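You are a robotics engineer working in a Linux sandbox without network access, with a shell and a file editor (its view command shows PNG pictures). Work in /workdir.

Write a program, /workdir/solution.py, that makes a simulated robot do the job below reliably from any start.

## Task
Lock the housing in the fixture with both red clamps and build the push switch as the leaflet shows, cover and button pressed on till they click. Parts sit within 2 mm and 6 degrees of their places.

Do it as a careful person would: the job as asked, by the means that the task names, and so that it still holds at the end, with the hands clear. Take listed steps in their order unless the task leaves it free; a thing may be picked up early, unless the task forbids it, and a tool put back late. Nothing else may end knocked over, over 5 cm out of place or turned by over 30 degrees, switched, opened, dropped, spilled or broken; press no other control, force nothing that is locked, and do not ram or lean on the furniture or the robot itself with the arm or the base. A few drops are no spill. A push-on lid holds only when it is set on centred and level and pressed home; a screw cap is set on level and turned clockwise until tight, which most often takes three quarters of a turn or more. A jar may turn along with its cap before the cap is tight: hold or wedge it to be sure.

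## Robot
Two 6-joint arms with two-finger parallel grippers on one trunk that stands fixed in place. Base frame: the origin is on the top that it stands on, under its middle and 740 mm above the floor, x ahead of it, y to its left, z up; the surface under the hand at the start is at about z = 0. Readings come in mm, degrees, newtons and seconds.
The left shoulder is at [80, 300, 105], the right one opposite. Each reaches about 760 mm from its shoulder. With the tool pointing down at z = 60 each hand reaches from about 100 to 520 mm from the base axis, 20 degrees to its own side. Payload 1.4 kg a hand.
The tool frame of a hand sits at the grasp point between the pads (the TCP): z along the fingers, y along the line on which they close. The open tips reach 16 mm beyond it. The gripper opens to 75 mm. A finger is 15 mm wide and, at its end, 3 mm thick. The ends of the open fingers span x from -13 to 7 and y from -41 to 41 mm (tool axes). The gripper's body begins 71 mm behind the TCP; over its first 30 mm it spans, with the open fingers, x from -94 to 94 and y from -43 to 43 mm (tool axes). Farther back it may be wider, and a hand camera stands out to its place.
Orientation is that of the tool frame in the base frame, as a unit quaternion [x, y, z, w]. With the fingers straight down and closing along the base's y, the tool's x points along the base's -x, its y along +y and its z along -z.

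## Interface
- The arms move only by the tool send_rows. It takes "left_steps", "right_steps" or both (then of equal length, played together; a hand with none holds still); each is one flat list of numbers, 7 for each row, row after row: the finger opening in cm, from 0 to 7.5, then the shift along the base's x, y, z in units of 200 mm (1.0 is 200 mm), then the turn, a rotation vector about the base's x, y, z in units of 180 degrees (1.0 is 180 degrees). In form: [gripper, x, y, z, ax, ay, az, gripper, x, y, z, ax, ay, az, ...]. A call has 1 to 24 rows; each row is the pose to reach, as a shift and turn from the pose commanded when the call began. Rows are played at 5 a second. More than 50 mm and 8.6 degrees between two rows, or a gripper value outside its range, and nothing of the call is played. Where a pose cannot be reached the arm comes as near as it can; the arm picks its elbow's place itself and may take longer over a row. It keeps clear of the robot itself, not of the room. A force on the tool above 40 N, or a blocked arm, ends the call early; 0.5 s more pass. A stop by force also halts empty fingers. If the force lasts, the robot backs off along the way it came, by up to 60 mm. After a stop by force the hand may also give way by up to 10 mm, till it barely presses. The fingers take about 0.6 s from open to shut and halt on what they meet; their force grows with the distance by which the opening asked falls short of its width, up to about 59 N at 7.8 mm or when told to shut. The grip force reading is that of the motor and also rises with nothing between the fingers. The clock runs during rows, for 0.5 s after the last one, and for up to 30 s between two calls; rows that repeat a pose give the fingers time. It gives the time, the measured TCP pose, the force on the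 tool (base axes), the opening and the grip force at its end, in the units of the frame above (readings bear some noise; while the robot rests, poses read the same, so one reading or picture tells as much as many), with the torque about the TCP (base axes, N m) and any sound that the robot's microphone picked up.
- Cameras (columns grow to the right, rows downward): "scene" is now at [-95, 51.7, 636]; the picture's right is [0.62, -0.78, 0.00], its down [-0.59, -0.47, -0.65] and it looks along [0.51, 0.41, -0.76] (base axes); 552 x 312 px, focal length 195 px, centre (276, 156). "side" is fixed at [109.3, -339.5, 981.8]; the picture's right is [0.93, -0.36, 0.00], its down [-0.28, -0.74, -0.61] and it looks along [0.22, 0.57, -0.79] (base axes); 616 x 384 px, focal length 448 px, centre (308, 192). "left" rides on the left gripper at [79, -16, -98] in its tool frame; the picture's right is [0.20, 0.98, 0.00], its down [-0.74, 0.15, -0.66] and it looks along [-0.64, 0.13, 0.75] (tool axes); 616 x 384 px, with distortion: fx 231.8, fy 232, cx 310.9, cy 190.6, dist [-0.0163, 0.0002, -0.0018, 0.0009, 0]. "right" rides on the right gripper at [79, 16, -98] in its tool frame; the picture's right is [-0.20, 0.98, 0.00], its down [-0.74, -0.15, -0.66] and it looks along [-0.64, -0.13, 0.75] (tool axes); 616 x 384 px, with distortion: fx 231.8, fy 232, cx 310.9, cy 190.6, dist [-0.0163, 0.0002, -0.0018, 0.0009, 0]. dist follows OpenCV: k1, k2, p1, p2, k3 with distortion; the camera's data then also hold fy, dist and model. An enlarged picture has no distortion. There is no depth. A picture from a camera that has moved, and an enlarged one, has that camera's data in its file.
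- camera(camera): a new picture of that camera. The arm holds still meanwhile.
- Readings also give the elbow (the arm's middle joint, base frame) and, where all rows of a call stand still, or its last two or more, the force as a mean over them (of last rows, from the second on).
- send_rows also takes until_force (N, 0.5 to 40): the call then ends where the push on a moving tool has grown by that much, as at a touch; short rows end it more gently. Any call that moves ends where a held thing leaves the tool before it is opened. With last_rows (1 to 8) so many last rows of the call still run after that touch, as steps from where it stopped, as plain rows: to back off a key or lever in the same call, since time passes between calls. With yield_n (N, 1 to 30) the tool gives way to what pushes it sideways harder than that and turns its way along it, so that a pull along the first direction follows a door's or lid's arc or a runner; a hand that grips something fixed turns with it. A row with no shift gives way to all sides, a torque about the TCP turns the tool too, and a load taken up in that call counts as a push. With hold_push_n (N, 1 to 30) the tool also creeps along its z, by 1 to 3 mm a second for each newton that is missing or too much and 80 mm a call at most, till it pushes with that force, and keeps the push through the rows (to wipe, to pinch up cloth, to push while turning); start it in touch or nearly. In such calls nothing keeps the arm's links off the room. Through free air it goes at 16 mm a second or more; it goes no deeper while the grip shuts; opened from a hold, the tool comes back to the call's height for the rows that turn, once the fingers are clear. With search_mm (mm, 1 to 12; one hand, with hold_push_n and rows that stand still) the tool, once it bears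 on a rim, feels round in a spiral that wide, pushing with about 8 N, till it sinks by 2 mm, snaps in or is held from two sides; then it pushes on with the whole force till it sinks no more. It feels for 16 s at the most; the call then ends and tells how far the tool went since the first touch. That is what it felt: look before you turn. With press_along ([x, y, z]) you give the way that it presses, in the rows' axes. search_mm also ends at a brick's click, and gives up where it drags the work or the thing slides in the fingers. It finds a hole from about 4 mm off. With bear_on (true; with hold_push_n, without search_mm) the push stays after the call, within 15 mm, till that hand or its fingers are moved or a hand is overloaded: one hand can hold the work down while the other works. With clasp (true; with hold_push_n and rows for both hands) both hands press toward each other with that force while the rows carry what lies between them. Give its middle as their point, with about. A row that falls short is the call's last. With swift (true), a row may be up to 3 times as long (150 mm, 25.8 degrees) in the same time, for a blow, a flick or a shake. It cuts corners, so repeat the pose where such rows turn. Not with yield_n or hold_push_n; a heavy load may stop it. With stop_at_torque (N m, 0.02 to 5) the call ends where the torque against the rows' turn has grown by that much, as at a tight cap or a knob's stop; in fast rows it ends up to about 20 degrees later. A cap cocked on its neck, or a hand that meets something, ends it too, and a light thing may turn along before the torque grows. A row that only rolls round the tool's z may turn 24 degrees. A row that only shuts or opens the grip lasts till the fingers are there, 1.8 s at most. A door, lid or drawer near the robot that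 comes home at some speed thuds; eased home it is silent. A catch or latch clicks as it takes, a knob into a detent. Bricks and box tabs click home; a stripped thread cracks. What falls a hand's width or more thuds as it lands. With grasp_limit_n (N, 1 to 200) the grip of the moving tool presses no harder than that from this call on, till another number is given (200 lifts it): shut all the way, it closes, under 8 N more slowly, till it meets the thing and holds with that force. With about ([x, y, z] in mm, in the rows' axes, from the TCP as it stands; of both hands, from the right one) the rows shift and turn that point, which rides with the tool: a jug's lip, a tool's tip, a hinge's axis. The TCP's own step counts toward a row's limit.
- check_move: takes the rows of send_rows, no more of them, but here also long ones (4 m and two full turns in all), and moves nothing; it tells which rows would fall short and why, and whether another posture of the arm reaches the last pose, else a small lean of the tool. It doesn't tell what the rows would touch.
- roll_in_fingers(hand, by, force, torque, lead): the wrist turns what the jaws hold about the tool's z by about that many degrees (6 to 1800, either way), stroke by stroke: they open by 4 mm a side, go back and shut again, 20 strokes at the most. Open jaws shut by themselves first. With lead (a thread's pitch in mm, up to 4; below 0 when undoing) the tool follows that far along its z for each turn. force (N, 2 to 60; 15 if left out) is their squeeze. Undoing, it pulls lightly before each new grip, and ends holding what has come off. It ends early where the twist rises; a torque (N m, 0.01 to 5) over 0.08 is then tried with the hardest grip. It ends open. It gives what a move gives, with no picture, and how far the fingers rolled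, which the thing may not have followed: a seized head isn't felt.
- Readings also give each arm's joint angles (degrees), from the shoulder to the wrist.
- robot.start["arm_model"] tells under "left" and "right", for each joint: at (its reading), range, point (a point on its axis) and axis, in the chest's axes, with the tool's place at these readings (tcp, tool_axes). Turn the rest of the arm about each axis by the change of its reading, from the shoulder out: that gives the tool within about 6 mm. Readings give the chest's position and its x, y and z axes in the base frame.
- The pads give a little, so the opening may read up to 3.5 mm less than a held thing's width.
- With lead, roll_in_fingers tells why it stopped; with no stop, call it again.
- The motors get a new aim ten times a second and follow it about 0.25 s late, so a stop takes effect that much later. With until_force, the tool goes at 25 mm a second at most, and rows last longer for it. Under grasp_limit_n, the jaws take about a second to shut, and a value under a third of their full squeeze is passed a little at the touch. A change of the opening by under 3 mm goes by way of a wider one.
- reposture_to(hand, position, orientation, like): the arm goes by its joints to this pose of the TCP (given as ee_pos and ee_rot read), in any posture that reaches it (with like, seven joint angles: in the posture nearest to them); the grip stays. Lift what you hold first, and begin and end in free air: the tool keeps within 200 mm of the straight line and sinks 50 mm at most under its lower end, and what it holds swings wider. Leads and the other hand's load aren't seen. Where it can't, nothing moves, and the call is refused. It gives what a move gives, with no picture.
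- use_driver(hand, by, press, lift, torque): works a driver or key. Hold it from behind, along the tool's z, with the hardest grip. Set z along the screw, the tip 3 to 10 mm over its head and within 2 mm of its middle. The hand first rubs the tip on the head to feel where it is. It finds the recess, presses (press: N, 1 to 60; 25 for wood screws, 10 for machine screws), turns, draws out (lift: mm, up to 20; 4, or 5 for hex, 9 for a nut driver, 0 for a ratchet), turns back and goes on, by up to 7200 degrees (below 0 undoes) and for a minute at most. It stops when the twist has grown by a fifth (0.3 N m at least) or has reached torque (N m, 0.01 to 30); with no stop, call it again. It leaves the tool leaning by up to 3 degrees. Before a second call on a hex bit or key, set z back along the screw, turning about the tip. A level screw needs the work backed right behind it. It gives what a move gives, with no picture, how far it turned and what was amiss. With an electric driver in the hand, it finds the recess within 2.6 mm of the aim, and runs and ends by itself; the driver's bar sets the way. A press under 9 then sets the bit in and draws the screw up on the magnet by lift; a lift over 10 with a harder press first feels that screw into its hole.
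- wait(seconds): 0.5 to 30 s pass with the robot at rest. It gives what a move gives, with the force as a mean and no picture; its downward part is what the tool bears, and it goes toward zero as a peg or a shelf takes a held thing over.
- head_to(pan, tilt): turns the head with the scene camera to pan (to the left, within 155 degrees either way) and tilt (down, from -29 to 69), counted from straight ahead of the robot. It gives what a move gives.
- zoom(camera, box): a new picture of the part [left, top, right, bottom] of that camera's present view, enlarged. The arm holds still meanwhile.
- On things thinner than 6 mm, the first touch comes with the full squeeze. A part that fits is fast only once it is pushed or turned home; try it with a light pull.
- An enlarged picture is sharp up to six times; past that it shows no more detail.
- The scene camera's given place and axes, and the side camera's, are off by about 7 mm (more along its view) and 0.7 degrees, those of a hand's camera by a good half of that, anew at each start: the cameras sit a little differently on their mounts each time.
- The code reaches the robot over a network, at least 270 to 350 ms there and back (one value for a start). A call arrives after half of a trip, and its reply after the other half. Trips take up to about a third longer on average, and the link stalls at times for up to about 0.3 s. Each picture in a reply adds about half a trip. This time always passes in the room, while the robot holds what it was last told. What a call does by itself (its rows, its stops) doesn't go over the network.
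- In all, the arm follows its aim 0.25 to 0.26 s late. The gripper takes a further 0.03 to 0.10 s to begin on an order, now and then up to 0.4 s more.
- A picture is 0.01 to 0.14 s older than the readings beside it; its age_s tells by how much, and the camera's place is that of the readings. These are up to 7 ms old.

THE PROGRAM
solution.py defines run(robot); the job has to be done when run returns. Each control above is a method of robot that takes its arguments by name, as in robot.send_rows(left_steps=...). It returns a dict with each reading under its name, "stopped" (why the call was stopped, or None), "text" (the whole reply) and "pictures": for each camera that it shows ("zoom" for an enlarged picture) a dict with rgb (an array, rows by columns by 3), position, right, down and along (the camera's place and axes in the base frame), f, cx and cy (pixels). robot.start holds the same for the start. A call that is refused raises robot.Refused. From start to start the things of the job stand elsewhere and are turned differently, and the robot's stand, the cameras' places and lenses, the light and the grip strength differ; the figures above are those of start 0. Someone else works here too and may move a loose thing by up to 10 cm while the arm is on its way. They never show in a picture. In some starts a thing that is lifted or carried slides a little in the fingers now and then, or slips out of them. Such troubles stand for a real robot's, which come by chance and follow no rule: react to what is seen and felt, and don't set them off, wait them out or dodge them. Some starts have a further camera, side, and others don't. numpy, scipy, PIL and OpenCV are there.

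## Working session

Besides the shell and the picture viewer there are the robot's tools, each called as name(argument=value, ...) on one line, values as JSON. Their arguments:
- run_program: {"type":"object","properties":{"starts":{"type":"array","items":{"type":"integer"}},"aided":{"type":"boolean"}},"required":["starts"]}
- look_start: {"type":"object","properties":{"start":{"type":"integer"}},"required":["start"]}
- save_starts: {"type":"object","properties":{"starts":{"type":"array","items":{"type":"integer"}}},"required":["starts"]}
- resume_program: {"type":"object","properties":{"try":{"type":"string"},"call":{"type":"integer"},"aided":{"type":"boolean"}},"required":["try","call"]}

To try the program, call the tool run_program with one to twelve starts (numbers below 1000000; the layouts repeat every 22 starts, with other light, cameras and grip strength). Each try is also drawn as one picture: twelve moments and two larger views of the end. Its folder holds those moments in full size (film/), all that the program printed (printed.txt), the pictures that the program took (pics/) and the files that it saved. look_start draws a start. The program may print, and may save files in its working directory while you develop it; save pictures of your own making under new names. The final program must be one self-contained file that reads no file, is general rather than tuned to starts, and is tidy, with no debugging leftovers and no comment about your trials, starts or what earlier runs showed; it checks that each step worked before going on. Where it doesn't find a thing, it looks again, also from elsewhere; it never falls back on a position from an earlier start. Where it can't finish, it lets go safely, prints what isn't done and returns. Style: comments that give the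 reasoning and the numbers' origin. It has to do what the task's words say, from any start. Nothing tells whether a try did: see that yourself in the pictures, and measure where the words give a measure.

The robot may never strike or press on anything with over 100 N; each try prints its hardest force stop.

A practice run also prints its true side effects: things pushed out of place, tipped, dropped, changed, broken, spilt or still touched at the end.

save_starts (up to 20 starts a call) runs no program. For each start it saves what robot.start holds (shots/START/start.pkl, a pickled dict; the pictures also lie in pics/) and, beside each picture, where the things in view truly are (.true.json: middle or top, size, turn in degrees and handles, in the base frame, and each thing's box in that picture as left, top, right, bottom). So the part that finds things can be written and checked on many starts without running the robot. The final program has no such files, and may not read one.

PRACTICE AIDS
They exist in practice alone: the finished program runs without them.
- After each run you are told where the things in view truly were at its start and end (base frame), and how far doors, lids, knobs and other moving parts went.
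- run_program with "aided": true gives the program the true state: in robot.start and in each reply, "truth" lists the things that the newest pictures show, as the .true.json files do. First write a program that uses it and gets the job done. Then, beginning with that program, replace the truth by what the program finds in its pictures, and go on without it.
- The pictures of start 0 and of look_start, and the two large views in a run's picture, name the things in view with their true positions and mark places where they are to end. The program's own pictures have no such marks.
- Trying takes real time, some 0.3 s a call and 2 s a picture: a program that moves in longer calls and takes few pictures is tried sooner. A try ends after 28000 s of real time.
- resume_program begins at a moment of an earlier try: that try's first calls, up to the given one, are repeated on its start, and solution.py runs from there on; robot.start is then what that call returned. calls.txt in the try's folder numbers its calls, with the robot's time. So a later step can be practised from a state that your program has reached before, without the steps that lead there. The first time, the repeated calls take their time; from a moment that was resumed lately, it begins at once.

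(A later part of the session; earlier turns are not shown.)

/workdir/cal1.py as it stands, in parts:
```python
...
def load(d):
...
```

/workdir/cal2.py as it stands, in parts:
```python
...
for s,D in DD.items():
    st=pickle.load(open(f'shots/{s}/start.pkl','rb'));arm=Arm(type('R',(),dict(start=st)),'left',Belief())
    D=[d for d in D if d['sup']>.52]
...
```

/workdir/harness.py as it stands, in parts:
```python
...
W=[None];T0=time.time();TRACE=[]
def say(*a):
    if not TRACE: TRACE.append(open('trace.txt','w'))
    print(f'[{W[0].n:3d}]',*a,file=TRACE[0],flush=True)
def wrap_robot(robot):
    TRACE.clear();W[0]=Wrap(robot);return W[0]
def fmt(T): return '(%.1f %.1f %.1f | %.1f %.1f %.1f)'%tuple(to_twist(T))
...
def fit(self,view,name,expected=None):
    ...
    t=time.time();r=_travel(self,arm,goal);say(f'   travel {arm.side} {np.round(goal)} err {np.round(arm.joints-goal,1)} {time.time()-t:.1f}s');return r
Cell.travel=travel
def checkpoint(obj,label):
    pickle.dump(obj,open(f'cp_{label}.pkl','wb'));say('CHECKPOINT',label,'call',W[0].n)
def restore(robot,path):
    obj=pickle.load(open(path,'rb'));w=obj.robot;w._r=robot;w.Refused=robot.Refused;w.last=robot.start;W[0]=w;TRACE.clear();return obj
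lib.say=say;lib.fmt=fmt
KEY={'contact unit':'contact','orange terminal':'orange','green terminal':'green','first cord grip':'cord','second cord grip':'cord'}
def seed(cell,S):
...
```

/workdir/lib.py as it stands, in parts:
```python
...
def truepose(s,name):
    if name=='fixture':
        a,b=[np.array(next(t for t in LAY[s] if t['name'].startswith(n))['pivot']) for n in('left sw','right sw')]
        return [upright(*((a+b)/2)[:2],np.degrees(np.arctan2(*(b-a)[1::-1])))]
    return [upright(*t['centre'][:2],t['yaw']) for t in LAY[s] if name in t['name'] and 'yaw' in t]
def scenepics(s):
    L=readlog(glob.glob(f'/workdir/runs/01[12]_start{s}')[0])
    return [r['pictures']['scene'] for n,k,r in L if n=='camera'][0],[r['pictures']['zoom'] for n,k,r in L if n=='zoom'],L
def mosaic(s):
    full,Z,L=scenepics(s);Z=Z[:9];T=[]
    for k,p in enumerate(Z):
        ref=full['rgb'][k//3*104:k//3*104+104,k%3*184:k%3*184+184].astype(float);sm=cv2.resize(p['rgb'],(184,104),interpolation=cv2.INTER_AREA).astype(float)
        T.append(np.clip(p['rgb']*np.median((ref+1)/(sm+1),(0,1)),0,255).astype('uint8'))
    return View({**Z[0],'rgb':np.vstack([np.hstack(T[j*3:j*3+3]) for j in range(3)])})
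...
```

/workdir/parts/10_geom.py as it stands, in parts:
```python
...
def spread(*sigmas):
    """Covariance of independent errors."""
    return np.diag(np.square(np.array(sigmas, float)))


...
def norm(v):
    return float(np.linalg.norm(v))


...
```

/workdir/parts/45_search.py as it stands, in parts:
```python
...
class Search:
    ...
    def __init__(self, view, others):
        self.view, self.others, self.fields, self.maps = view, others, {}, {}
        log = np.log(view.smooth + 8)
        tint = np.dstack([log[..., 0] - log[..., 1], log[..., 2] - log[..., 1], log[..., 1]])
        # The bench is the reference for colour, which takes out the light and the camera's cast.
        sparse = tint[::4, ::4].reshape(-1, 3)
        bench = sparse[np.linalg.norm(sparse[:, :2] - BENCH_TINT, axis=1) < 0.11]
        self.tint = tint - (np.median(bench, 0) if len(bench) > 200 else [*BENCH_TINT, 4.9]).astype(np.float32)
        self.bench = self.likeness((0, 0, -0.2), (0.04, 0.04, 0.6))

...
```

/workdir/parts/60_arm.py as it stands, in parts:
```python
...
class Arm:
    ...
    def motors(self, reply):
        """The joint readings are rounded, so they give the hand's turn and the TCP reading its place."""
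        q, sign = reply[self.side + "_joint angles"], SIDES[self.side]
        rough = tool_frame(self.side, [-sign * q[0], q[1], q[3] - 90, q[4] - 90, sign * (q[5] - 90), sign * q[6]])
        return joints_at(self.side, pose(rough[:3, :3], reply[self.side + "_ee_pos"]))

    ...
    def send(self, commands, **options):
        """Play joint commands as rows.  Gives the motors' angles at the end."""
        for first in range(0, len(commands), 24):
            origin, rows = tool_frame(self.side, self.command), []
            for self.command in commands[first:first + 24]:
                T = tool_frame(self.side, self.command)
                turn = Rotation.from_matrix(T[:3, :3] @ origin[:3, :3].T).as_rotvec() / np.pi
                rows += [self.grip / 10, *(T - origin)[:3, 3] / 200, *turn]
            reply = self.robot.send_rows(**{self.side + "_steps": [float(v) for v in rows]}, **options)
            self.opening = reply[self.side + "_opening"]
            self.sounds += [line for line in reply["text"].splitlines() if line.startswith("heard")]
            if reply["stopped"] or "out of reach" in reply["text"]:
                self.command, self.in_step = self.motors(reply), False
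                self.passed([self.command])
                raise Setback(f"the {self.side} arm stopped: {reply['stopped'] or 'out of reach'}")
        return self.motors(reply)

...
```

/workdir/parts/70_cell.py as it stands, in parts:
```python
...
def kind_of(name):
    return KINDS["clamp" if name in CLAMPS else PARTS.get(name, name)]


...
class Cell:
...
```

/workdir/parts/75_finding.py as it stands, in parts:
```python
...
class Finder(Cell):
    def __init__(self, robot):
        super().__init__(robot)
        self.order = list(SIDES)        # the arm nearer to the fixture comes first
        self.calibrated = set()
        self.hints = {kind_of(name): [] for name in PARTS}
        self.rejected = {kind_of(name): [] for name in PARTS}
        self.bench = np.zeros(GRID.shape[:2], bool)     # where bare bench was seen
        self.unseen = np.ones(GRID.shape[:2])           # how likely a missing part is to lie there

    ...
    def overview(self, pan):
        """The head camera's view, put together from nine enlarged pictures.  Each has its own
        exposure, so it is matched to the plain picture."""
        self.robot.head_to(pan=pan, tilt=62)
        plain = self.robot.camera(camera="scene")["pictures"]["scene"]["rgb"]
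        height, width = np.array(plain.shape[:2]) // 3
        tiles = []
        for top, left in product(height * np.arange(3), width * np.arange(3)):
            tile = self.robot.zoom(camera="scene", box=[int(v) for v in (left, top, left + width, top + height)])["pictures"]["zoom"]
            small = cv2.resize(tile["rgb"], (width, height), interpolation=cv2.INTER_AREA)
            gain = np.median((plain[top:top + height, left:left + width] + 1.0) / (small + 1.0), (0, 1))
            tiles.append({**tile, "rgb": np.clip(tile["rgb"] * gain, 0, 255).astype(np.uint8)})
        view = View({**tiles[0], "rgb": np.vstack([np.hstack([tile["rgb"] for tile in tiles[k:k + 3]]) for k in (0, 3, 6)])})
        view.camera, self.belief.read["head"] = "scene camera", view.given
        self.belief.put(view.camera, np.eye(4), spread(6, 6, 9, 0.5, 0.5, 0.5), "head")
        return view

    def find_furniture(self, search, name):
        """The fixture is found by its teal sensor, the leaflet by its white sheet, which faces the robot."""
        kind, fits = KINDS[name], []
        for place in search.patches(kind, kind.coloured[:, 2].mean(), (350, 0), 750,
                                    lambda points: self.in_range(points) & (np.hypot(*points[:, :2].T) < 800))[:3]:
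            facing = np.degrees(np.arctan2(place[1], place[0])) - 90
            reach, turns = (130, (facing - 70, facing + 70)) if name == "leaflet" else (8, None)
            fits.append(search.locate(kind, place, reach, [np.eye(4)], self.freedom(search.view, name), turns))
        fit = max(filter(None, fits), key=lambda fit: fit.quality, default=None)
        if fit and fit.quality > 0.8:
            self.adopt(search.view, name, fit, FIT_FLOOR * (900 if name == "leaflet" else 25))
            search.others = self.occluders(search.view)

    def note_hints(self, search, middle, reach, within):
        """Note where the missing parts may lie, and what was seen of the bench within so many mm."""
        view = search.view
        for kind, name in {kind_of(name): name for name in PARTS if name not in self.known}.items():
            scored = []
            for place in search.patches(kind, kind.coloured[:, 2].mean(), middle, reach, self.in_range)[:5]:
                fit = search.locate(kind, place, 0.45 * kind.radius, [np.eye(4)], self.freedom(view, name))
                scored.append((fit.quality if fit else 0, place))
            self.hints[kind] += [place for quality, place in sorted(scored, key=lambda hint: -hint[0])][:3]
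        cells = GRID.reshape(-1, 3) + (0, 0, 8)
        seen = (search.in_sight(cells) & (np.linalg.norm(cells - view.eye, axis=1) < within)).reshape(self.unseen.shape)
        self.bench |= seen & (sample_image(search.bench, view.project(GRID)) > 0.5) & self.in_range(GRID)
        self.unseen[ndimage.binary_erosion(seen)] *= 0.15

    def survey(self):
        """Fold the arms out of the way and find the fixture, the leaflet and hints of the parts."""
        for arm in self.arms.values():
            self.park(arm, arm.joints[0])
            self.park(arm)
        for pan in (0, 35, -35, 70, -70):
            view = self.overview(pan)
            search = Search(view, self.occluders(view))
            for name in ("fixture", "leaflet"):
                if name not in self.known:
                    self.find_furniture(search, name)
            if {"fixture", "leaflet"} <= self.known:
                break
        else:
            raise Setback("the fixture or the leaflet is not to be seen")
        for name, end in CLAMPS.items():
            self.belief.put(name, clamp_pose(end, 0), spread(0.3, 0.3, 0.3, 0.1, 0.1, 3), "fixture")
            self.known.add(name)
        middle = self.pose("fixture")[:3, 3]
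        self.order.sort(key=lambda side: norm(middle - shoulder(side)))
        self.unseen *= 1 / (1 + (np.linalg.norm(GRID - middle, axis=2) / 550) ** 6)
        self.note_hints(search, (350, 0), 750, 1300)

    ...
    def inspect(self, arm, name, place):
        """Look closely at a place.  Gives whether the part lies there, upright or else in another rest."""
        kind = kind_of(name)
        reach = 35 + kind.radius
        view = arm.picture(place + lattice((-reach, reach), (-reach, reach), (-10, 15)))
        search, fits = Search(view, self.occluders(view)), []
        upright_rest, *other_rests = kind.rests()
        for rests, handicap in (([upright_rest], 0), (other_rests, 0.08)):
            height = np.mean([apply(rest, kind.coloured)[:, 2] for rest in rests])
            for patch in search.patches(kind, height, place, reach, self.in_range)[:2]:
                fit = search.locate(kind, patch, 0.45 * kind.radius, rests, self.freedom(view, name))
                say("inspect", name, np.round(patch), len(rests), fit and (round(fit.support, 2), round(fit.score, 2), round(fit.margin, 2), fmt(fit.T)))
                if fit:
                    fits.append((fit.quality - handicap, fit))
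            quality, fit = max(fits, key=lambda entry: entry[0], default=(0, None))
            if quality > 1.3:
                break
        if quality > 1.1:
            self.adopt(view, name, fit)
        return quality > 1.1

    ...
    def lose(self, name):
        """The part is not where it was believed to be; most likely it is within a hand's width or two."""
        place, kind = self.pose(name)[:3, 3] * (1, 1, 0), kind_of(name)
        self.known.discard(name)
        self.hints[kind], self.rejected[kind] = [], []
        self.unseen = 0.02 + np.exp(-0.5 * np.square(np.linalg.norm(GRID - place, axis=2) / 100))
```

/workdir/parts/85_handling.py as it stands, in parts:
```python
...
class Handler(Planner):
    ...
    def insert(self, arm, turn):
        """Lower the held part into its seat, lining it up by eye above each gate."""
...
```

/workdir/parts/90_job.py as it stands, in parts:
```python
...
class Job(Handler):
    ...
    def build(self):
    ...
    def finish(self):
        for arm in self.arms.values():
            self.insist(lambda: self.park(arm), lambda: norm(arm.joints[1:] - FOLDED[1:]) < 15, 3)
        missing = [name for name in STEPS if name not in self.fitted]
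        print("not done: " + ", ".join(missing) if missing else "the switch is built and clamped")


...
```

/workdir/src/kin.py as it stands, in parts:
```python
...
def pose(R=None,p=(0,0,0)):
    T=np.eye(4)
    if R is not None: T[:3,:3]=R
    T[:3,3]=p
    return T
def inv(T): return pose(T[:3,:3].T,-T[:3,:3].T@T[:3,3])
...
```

```bash
cd /workdir && python3 - <<'EOF'
p='parts/75_finding.py';s=open(p).read()
s=s.replace("self.hints = {kind_of(name): [] for name in PARTS}","self.hints = {kind: [] for kind in PARTS.values()}")
s=s.replace("self.rejected = {kind_of(name): [] for name in PARTS}","self.rejected = {kind: [] for kind in PARTS.values()}")
s=s.replace('''        for kind, name in {kind_of(name): name for name in PARTS if name not in self.known}.items():
            scored = []
''','''        for name in {PARTS[name]: name for name in PARTS if name not in self.known}.values():
            kind, scored = kind_of(name), []
''')
s=s.replace("self.hints[kind] += [place","self.hints[PARTS[name]] += [place")
s=s.replace('''        kind = kind_of(name)
        for _ in range(30):''','''        kind = PARTS[name]
        for _ in range(30):''')
s=s.replace("place, kind = self.pose(name)[:3, 3] * (1, 1, 0), kind_of(name)","place, kind = self.pose(name)[:3, 3] * (1, 1, 0), PARTS[name]")
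s=s.replace("        if fit and fit.quality > 0.8:\n","        say('furniture', name, [(round(f.support, 2), round(f.score, 2), fmt(f.T)) for f in fits if f])\n        if fit and fit.quality > 0.8:\n")
s=s.replace("            self.hints[PARTS[name]] += [place","            say('hints', name, [(round(q, 2), np.round(p[:2])) for q, p in scored])\n            self.hints[PARTS[name]] += [place")
open(p,'w').write(s)
p='harness.py';s=open(p).read()
s+='''
_advance=Job.advance
def advance(self,name):
    pickle.dump(self,open(f'cp_{W[0].n:03d}.pkl','wb'));say('ADVANCE',name,'clock',W[0].clock)
    return _advance(self,name)
Job.advance=advance
_find=Finder.find
def find(self,name):
    say('FIND',name);r=_find(self,name);say('FOUND',name,fmt(self.pose(name)));return r
Finder.find=find
_route=Cell.route
def route(self,arm,goal):
    t=time.time();r=_route(self,arm,goal);say(f'   route {arm.side} {np.round(goal)} {None if r is None else len(r)} {time.time()-t:.1f}s');return r
Cell.route=route
def devrun(robot,path=None):
    job=restore(robot,path) if path else Job(wrap_robot(robot))
    try:
        job.build();job.finish()
    except Exception: say(traceback.format_exc());print(traceback.format_exc()[-600:])
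    say('END clock',W[0].clock)
'''
s=s.replace("Cell.travel=travel\n","")
open(p,'w').write(s)
EOF
cat > t4.py <<'EOF'
from harness import *
import harness
from kin import joints as kj
lib.say=lambda *a: print('   ',*a) if a[0]=='furniture' else None
for s in map(int,sys.argv[1:]):
    t=time.time();st=pickle.load(open(f'shots/{s}/start.pkl','rb'));J=Job(type('R',(),dict(start=st)))
    r=[r for n,k,r in scenepics(s)[2] if n=='send_rows'][-1]
    for side in SIDES: J.belief.read[side]=kj(side,r[side+'_joint angles'])
    J.park=lambda *a:None
    def ov(pan):
        v=mosaic(s);v.camera='scene camera';J.belief.read['head']=v.given;J.belief.put(v.camera,np.eye(4),spread(6,6,9,.5,.5,.5),'head');return v
    J.overview=ov;J.survey()
    line=f'{s}: '+' '.join(fmt(inv(truepose(s,n)[0])@J.pose(n)) for n in('fixture','leaflet'))
    for k,H in J.hints.items():
        Ts=truepose(s,{'cord grip':'cord'}.get(k,KEY.get(k,k)));line+=f' {k[:4]}'+str([int(min([norm(h[:2]-T[:2,3]) for T in Ts]+[999])) for h in H])
    print(line,J.bench.sum(),f'{time.time()-t:.0f}s',flush=True)
EOF
(python3 t4.py $(seq 0 10) > v/o1.txt 2>&1 & python3 t4.py $(seq 11 21) > v/o2.txt 2>&1; wait); cat v/o1.txt v/o2.txt | sed 's/np.float64//g;s/np.float32//g' | cut -c1-260
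```

```text
    furniture fixture [((0.61), (0.77), '(392.4 192.1 11.7 | 0.1 -2.0 -135.5)')]
    furniture leaflet [((0.9), (0.93), '(542.7 -39.8 0.7 | -0.3 -0.4 -136.0)'), ((0.11), (0.31), '(226.5 741.2 0.3 | 0.0 0.0 -78.7)')]
0: (5.1 11.9 0.0 | 0.0 -0.0 -0.5) (5.4 12.3 0.0 | 0.0 -0.0 0.0) hous[393, 786, 544] cont[219, 227, 25] oran[16, 21, 483] gree[7, 366] cord[15, 12, 300] lamp[15, 75, 156] cove[20, 548, 563] butt[13, 99, 505] 1087 29s
    furniture fixture [((0.62), (0.74), '(309.3 135.9 6.7 | -0.3 -0.3 -135.2)')]
    furniture leaflet [((0.71), (0.84), '(492.6 -87.1 -7.1 | -1.7 1.2 -131.5)'), ((0.29), (0.57), '(193.2 -812.7 0.2 | 0.1 0.1 -79.3)')]
1: (4.2 0.7 0.0 | 0.0 -0.0 -0.4) (-2.0 2.6 -0.0 | -0.0 -0.0 -1.4) hous[5, 788, 697] cont[15, 818, 90] oran[12, 338, 86] gree[12, 311] cord[4, 4, 268] lamp[0, 106, 94] cove[13, 682, 315] butt[5, 319, 352] 1072 30s
    furniture fixture [((0.63), (0.8), '(343.8 165.8 9.1 | -0.2 0.3 -136.1)')]
    furniture leaflet [((0.39), (0.84), '(578.8 -36.1 -3.9 | 0.1 1.0 -144.2)'), ((0.41), (0.46), '(498.7 -434.5 -2.0 | 0.0 0.3 -136.2)'), ((0.22), (0.37), '(664.3 567.0 0.0 | 0.0 -0.0 -42.6)')]
2: (9.6 4.3 0.0 | -0.0 -0.0 -0.8) (12.2 13.3 -0.0 | -0.0 0.0 -3.1) hous[14, 596, 684] cont[5, 770, 853] oran[25, 516] gree[10, 186] cord[7, 4, 240] lamp[177, 14, 75] cove[25, 363, 218] butt[7, 486, 346] 1162 37s
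    furniture fixture [((0.63), (0.73), '(391.9 200.9 10.2 | 0.3 -0.1 -136.0)')]
    furniture leaflet [((0.42), (0.8), '(572.9 -36.5 -6.1 | -1.2 0.1 -140.2)')]
3: (2.2 12.2 0.0 | 0.0 -0.0 -1.0) (2.1 19.7 -0.0 | -0.0 -0.0 -4.2) hous[11, 560, 634] cont[23, 213, 239] oran[817, 200] gree[12] cord[12, 11, 232] lamp[16, 207, 558] cove[5, 561, 402] butt[8, 201, 904] 1165 37s
    furniture fixture [((0.69), (0.79), '(271.0 173.6 12.7 | -0.1 -0.2 -89.9)'), ((0.29), (0.43), '(551.4 -83.4 -13.5 | 0.4 0.2 77.5)')]
    furniture leaflet [((0.6), (0.81), '(561.7 -1.0 -11.5 | 1.3 2.2 -88.0)'), ((0.19), (0.48), '(703.5 -573.5 -8.2 | 1.5 -0.1 177.7)'), ((0.5), (0.46), '(330.1 798.7 0.2 | 0.0 0.0 -41.2)')]
4: (-0.7 0.3 0.1 | 0.0 -0.0 0.1) (-0.5 19.5 -0.0 | -0.0 0.0 5.0) hous[689, 472, 807] cont[8, 107, 13] oran[26, 471] gree[14, 10, 67] cord[7, 4, 306] lamp[206, 250, 192] cove[11, 470, 355] butt[449, 12, 260] 994 35s
    furniture fixture [((0.65), (0.77), '(319.6 127.4 -0.2 | -0.0 -1.3 -135.3)')]
    furniture leaflet [((0.66), (0.76), '(549.2 -100.4 -12.1 | 0.2 1.6 -124.3)')]
5: (2.9 12.3 0.0 | 0.0 -0.0 -0.5) (-6.9 29.6 -0.0 | -0.0 0.0 0.7) hous[5, 419, 276] cont[211, 218, 526] oran[16, 23, 766] gree[10, 10] cord[8, 15, 263] lamp[13, 241, 240] cove[24, 251, 173] butt[13, 739, 794] 1121 33s
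    furniture fixture [((0.6), (0.77), '(271.6 161.2 25.6 | 1.3 -0.3 -90.0)')]
    furniture leaflet [((0.63), (0.78), '(602.4 91.1 -8.4 | -0.2 0.8 -80.0)'), ((0.13), (0.5), '(661.9 -596.8 1.4 | 0.1 0.2 176.6)')]
6: (13.7 -2.2 0.1 | 0.0 0.0 0.0) (23.1 13.9 -0.0 | 0.0 0.0 1.0) hous[588, 627, 529] cont[18, 353, 541] oran[999, 999, 999] gree[20, 483] cord[15, 18, 266] lamp[7, 344, 393] cove[28, 404, 359] butt[14, 323, 421] 1145 32s
    furniture fixture [((0.66), (0.78), '(321.9 138.3 0.9 | -0.1 -1.2 -134.5)')]
    furniture leaflet [((0.46), (0.79), '(535.4 -11.0 -5.3 | -2.2 -0.4 -151.4)'), ((0.31), (0.32), '(524.2 -429.9 -0.5 | -0.0 0.1 -134.2)'), ((0.12), (0.37), '(483.8 641.2 0.1 | 0.0 0.0 20.5)')]
7: (-7.4 4.1 0.0 | 0.0 -0.0 0.2) (-13.0 7.6 -0.0 | 0.0 -0.0 -1.4) hous[10, 591, 476] cont[13, 528, 178] oran[8, 649, 81] gree[18, 8, 181] cord[11, 11, 505] lamp[8, 14, 92] cove[12, 593, 406] butt[10, 688, 627] 1070 29s
    furniture fixture [((0.64), (0.71), '(230.8 216.6 7.4 | 0.2 0.0 -90.3)')]
    furniture leaflet [((0.6), (0.71), '(483.6 262.1 -15.2 | -2.5 1.8 -95.3)'), ((0.17), (0.51), '(540.2 -529.3 1.4 | -0.1 -0.2 -175.8)')]
8: (4.0 11.5 0.1 | 0.0 0.0 -0.3) (-5.5 27.5 -0.1 | -0.0 -0.0 -1.2) hous[529, 401, 299] cont[647, 625, 393] oran[692, 211, 231] gree[7, 295] cord[17, 4, 18] lamp[14, 242, 197] cove[4, 391, 533] butt[13, 193, 388] 815 28s
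    furniture fixture [((0.69), (0.73), '(279.9 177.2 2.9 | -0.3 0.2 -89.9)')]
    furniture leaflet [((0.69), (0.87), '(574.0 126.2 -8.6 | -1.7 0.8 -97.1)'), ((0.15), (0.47), '(692.0 -562.0 2.0 | 0.1 0.3 177.5)'), ((0.13), (0.3), '(176.1 617.1 -0.1 | -0.0 -0.0 -75.4)')]
9: (-6.7 9.8 0.0 | -0.0 -0.0 0.1) (-6.5 16.4 -0.0 | -0.0 -0.0 -1.0) hous[413, 324, 774] cont[15, 856, 395] oran[384] gree[20, 13, 427] cord[15, 12, 65] lamp[439, 154, 506] cove[4, 415, 102] butt[14, 504, 333] 1062 25s
    furniture fixture [((0.64), (0.74), '(379.3 192.9 8.8 | -0.2 -0.3 -136.1)')]
    furniture leaflet [((0.4), (0.76), '(577.2 -47.6 -2.1 | -0.9 -0.2 -147.9)')]
10: (14.9 7.6 0.0 | 0.0 -0.0 -1.1) (14.9 16.7 -0.0 | 0.0 -0.0 -3.8) hous[17, 860, 423] cont[13, 894, 502] oran[28, 855, 310] gree[20] cord[11, 16, 194] lamp[459, 330, 444] cove[24, 495, 501] butt[13, 790, 840] 1214 22s
    furniture fixture [((0.64), (0.73), '(393.2 208.2 1.4 | 0.1 -0.8 -135.0)')]
    furniture leaflet [((0.43), (0.79), '(531.5 -23.5 -1.0 | -0.9 -0.6 -152.5)'), ((0.36), (0.41), '(501.2 -444.2 3.0 | -0.1 -0.3 -135.2)')]
11: (-5.6 4.0 0.0 | 0.0 -0.0 -0.0) (-10.6 7.1 -0.0 | 0.0 -0.0 -2.5) hous[657, 698, 905] cont[730, 292, 124] oran[2, 780] gree[1] cord[11, 11, 13] lamp[381, 371, 372] cove[19, 314, 532] butt[11, 777, 454] 1075 26s
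    furniture fixture [((0.63), (0.68), '(399.1 210.5 8.3 | 0.8 -0.8 -134.7)')]
    furniture leaflet [((0.42), (0.78), '(583.4 -68.6 -3.3 | -0.2 -0.2 -142.0)'), ((0.36), (0.45), '(177.9 -497.1 0.3 | 0.0 0.0 131.0)')]
12: (-9.3 7.1 0.0 | 0.0 0.0 0.2) (-18.4 15.2 -0.0 | 0.0 -0.0 -2.0) hous[503, 668, 812] cont[47, 302, 354] oran[1, 714, 278] gree[17, 6] cord[15, 13, 155] lamp[14, 0, 283] cove[15, 391, 308] butt[17, 732, 705] 1174 29s
    furniture fixture [((0.63), (0.74), '(392.0 211.9 -2.8 | 0.7 -0.7 -134.8)')]
    furniture leaflet [((0.45), (0.78), '(597.2 -20.5 -4.7 | -0.5 -0.4 -136.5)')]
13: (-6.0 0.9 0.0 | 0.0 0.0 0.2) (-13.4 9.5 -0.0 | 0.0 -0.0 -2.4) hous[13, 371, 518] cont[201, 812, 439] oran[12, 540, 180] gree[4, 19] cord[2, 14, 166] lamp[10, 186, 196] cove[5, 229, 235] butt[9, 541, 585] 1099 34s
    furniture fixture [((0.62), (0.77), '(395.9 205.6 -2.4 | 0.2 -0.4 -135.4)')]
    furniture leaflet [((0.53), (0.84), '(606.2 -3.4 -4.7 | -1.6 -0.2 -147.5)'), ((0.26), (0.33), '(554.0 -393.1 -0.8 | -0.0 0.1 -136.3)')]
14: (-5.6 9.8 0.0 | 0.0 0.0 -0.4) (-6.5 12.7 -0.0 | -0.0 -0.0 -2.4) hous[459, 584, 407] cont[415, 764, 777] oran[16, 795, 103] gree[9, 17] cord[10, 4, 14] lamp[10, 15, 66] cove[12, 235, 333] butt[11, 781, 831] 1151 38s
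    furniture fixture [((0.66), (0.72), '(309.6 194.3 5.6 | -0.6 -0.9 -135.7)')]
    furniture leaflet [((0.53), (0.75), '(527.7 -42.7 -14.6 | -1.7 1.5 -133.0)'), ((0.09), (0.28), '(430.9 523.3 1.7 | 0.4 -0.3 -96.5)')]
15: (11.6 11.3 0.1 | 0.0 -0.0 -0.7) (2.5 26.2 -0.1 | -0.0 -0.0 -2.0) hous[752, 399, 573] cont[457, 404, 24] oran[9, 22, 379] gree[23] cord[11, 15, 323] lamp[15, 63, 379] cove[30, 285, 324] butt[13, 689, 348] 1073 35s
    furniture fixture [((0.66), (0.8), '(309.9 137.8 0.4 | -0.3 -0.1 -135.2)')]
    furniture leaflet [((0.68), (0.8), '(455.9 -132.6 -11.2 | 1.7 2.2 -99.3)')]
16: (3.7 0.8 0.0 | 0.0 -0.0 -0.5) (7.1 10.2 -0.0 | -0.0 0.0 3.7) hous[669, 542, 682] cont[10, 269, 892] oran[2, 566] gree[2] cord[6, 343, 409] lamp[113, 99, 118] cove[19, 238, 349] butt[4, 674, 587] 1088 35s
    furniture fixture [((0.63), (0.72), '(379.2 204.4 6.5 | -0.3 0.3 -135.7)')]
    furniture leaflet [((0.53), (0.82), '(563.5 -5.3 -9.0 | -2.2 0.6 -143.3)'), ((0.35), (0.45), '(509.8 -415.9 -1.1 | 0.1 0.1 -136.4)'), ((0.28), (0.6), '(-12.0 -519.6 -0.4 | 0.1 0.0 -179.8)')]
17: (7.3 3.2 0.0 | 0.0 -0.0 -0.7) (4.9 8.6 -0.0 | -0.0 -0.0 -2.2) hous[8, 702, 678] cont[11, 506, 679] oran[17, 538, 173] gree[2] cord[4, 3, 350] lamp[15, 151, 155] cove[18, 380, 305] butt[3, 410, 502] 1090 31s
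    furniture fixture [((0.65), (0.77), '(354.4 -179.5 6.0 | 0.4 -0.4 -44.9)')]
    furniture leaflet [((0.51), (0.8), '(604.3 -57.8 -4.8 | 0.6 1.3 -41.2)')]
18: (-2.4 -0.8 0.0 | 0.0 -0.0 -0.1) (1.4 5.5 -0.0 | 0.0 0.0 2.8) hous[3, 845, 135] cont[5, 351, 517] oran[6, 314, 395] gree[2, 14] cord[5, 12, 253] lamp[4, 717, 61] cove[10, 195, 840] butt[2, 341, 421] 1063 28s
    furniture fixture [((0.64), (0.72), '(378.3 208.8 9.8 | -0.7 -0.0 -135.1)')]
    furniture leaflet [((0.46), (0.77), '(609.6 -27.7 -8.2 | -1.4 0.6 -137.2)'), ((0.47), (0.52), '(-15.9 -506.8 -0.1 | 0.0 -0.0 -165.1)')]
19: (3.8 -0.6 0.0 | 0.0 -0.0 -0.1) (-4.5 9.2 -0.0 | -0.0 -0.0 -3.2) hous[25, 469, 538] cont[5, 288, 275] oran[5, 833, 405] gree[4, 16] cord[7, 4, 248] lamp[11, 409, 403] cove[11, 430, 368] butt[4, 809, 722] 1167 30s
    furniture fixture [((0.67), (0.72), '(386.6 207.5 4.9 | 0.3 -1.3 -134.7)')]
    furniture leaflet [((0.59), (0.84), '(582.4 -28.7 -4.5 | -1.7 -0.2 -141.6)'), ((0.22), (0.62), '(39.0 -519.7 -7.1 | 0.2 0.7 -177.3)')]
20: (-0.3 -0.2 0.0 | 0.0 -0.0 0.3) (-7.8 5.2 -0.0 | -0.0 -0.0 -1.6) hous[15, 747, 737] cont[282, 316, 650] oran[1, 705] gree[2] cord[7, 10, 467] lamp[260, 267, 258] cove[11, 411, 178] butt[9, 701, 735] 1153 25s
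    furniture fixture [((0.69), (0.73), '(289.0 -178.1 4.1 | -0.3 0.4 -44.2)')]
    furniture leaflet [((0.5), (0.74), '(561.2 5.7 -7.9 | 0.3 1.7 -43.9)')]
21: (1.6 8.3 0.0 | -0.0 0.0 0.8) (0.7 18.0 -0.0 | -0.0 0.0 4.0) hous[11, 416, 558] cont[4, 745, 528] oran[10, 181, 442] gree[12] cord[16, 15, 19] lamp[4, 129, 140] cove[10, 397, 206] butt[201, 721, 665] 1075 20s
```

```bash
cd /workdir && python3 - <<'EOF'
p='parts/75_finding.py';s=open(p).read()
s=s.replace("self.hints[PARTS[name]] += [place for quality, place in sorted(scored, key=lambda hint: -hint[0])][:3]",
"self.hints[PARTS[name]] += [place for quality, place in sorted(scored, key=lambda hint: -hint[0]) if quality > 0.85][:3]")
s=s.replace("        self.note_hints(search, (350, 0), 750, 1300)","        self.note_hints(search, middle, 560, 1300)")
open(p,'w').write(s)
EOF
cat > solution.py <<'EOF'
import sys;sys.path.insert(0,'/workdir')
from harness import *
def run(robot): devrun(robot)
EOF
```

```text
(no output)
```

run_program(starts=[0,13])

```text
start 0: the program ran to its end; ended at 711 s after 351 calls; force stops 0; side effects: none; picture: runs/030_start0/film.png
truly, at the start (base frame, mm): long switch housing middle [477.0, 576.0, 11.0], turned 173.0 degrees; orange mains terminal middle [598.0, 337.0, 13.0], turned 164.0 degrees; green load terminal middle [214.0, -23.0, 13.0], turned -57.0 degrees; contact unit middle [488.0, 197.0, 20.0], turned -150.0 degrees; cord grip middle [415.0, 125.0, 12.0], turned 173.0 degrees; cord grip middle [215.0, 177.0, 12.0], turned -44.0 degrees; pilot lamp middle [683.0, 332.0, 16.0], turned 21.0 degrees; switch cover middle [207.0, 296.0, 10.0], turned -114.0 degrees; button cap middle [203.0, 67.0, 8.0], turned 105.0 degrees; left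 swing clamp middle [442.0, 270.0, 83.0], turned to 0.0 degrees (shut 90.0, open 0.0); right swing clamp middle [324.0, 152.0, 83.0], turned to 0.0 degrees (shut 90.0, open 0.0); leaflet middle [538.0, -27.0, 133.0], turned -136.0 degrees
truly, at the end (base frame, mm): long switch housing middle [385.0, 209.0, 73.0], turned -135.0 degrees; orange mains terminal middle [598.0, 337.0, 13.0], turned 164.0 degrees; green load terminal middle [214.0, -23.0, 13.0], turned -57.0 degrees; contact unit middle [488.0, 197.0, 20.0], turned -150.0 degrees; cord grip middle [415.0, 125.0, 12.0], turned 173.0 degrees; cord grip middle [215.0, 177.0, 12.0], turned -44.0 degrees; pilot lamp middle [683.0, 332.0, 16.0], turned 21.0 degrees; switch cover middle [207.0, 296.0, 10.0], turned -114.0 degrees; button cap middle [203.0, 67.0, 8.0], turned 105.0 degrees; left swing clamp middle [442.0, 270.0, 83.0], turned to 0.0 degrees (shut 90.0, open 0.0); right swing clamp middle [324.0, 152.0, 83.0], turned to 0.0 degrees (shut 90.0, open 0.0)
truly, parts that move: left swing clamp turns from 90 (shut) to 0 (open) degrees: 0 at the start, 0 to 0 on the way, 0 at the end; right swing clamp turns from 90 (shut) to 0 (open) degrees: 0 at the start, 0 to 0 on the way, 0 at the end
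not done: housing, left clamp, right clamp, contact unit, orange terminal, green terminal, first cord grip, second cord grip, lamp, cover, button

start 13: the program ran to its end; ended at 929 s after 343 calls; force stops 0; side effects: none; picture: runs/030_start13/film.png
truly, at the start (base frame, mm): long switch housing middle [261.0, 273.0, 11.0], turned 79.0 degrees; orange mains terminal middle [632.0, 439.0, 13.0], turned 55.0 degrees; green load terminal middle [445.0, 64.0, 13.0], turned -176.0 degrees; contact unit middle [513.0, 465.0, 20.0], turned 78.0 degrees; cord grip middle [335.0, 57.0, 12.0], turned 49.0 degrees; cord grip middle [257.0, 42.0, 12.0], turned -114.0 degrees; pilot lamp middle [652.0, 258.0, 16.0], turned -75.0 degrees; switch cover middle [276.0, -102.0, 10.0], turned -123.0 degrees; button cap middle [229.0, 75.0, 8.0], turned 125.0 degrees; left swing clamp middle [442.0, 270.0, 83.0], turned to 0.0 degrees (shut 90.0, open 0.0); right swing clamp middle [324.0, 152.0, 83.0], turned to 0.0 degrees (shut 90.0, open 0.0); leaflet middle [582.0, -25.0, 133.0], turned -134.0 degrees
truly, at the end (base frame, mm): long switch housing middle [261.0, 273.0, 11.0], turned 79.0 degrees; orange mains terminal middle [632.0, 439.0, 13.0], turned 55.0 degrees; green load terminal middle [445.0, 64.0, 13.0], turned -176.0 degrees; contact unit middle [513.0, 465.0, 20.0], turned 78.0 degrees; cord grip middle [335.0, 57.0, 12.0], turned 49.0 degrees; cord grip middle [257.0, 42.0, 12.0], turned -114.0 degrees; pilot lamp middle [652.0, 258.0, 16.0], turned -75.0 degrees; switch cover middle [327.0, 484.0, 10.0], turned 32.0 degrees; button cap middle [229.0, 75.0, 8.0], turned 125.0 degrees; right swing clamp middle [324.0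, 152.0, 83.0], turned to 0.0 degrees (shut 90.0, open 0.0); left swing clamp middle [442.0, 270.0, 83.0], turned to 0.0 degrees (shut 90.0, open 0.0)
truly, parts that move: left swing clamp turns from 90 (shut) to 0 (open) degrees: 0 at the start, 0 to 0 on the way, 0 at the end; right swing clamp turns from 90 (shut) to 0 (open) degrees: 0 at the start, 0 to 0 on the way, 0 at the end
setback: the housing is not where it was
setback: the housing cannot be made out in the fingers
setback: the housing cannot be made out in the fingers
setback: the housing cannot be made out in the fingers
not done: housing, left clamp, right clamp, contact unit, orange terminal, green terminal, first cord grip, second cord grip, lamp, cover, button
```

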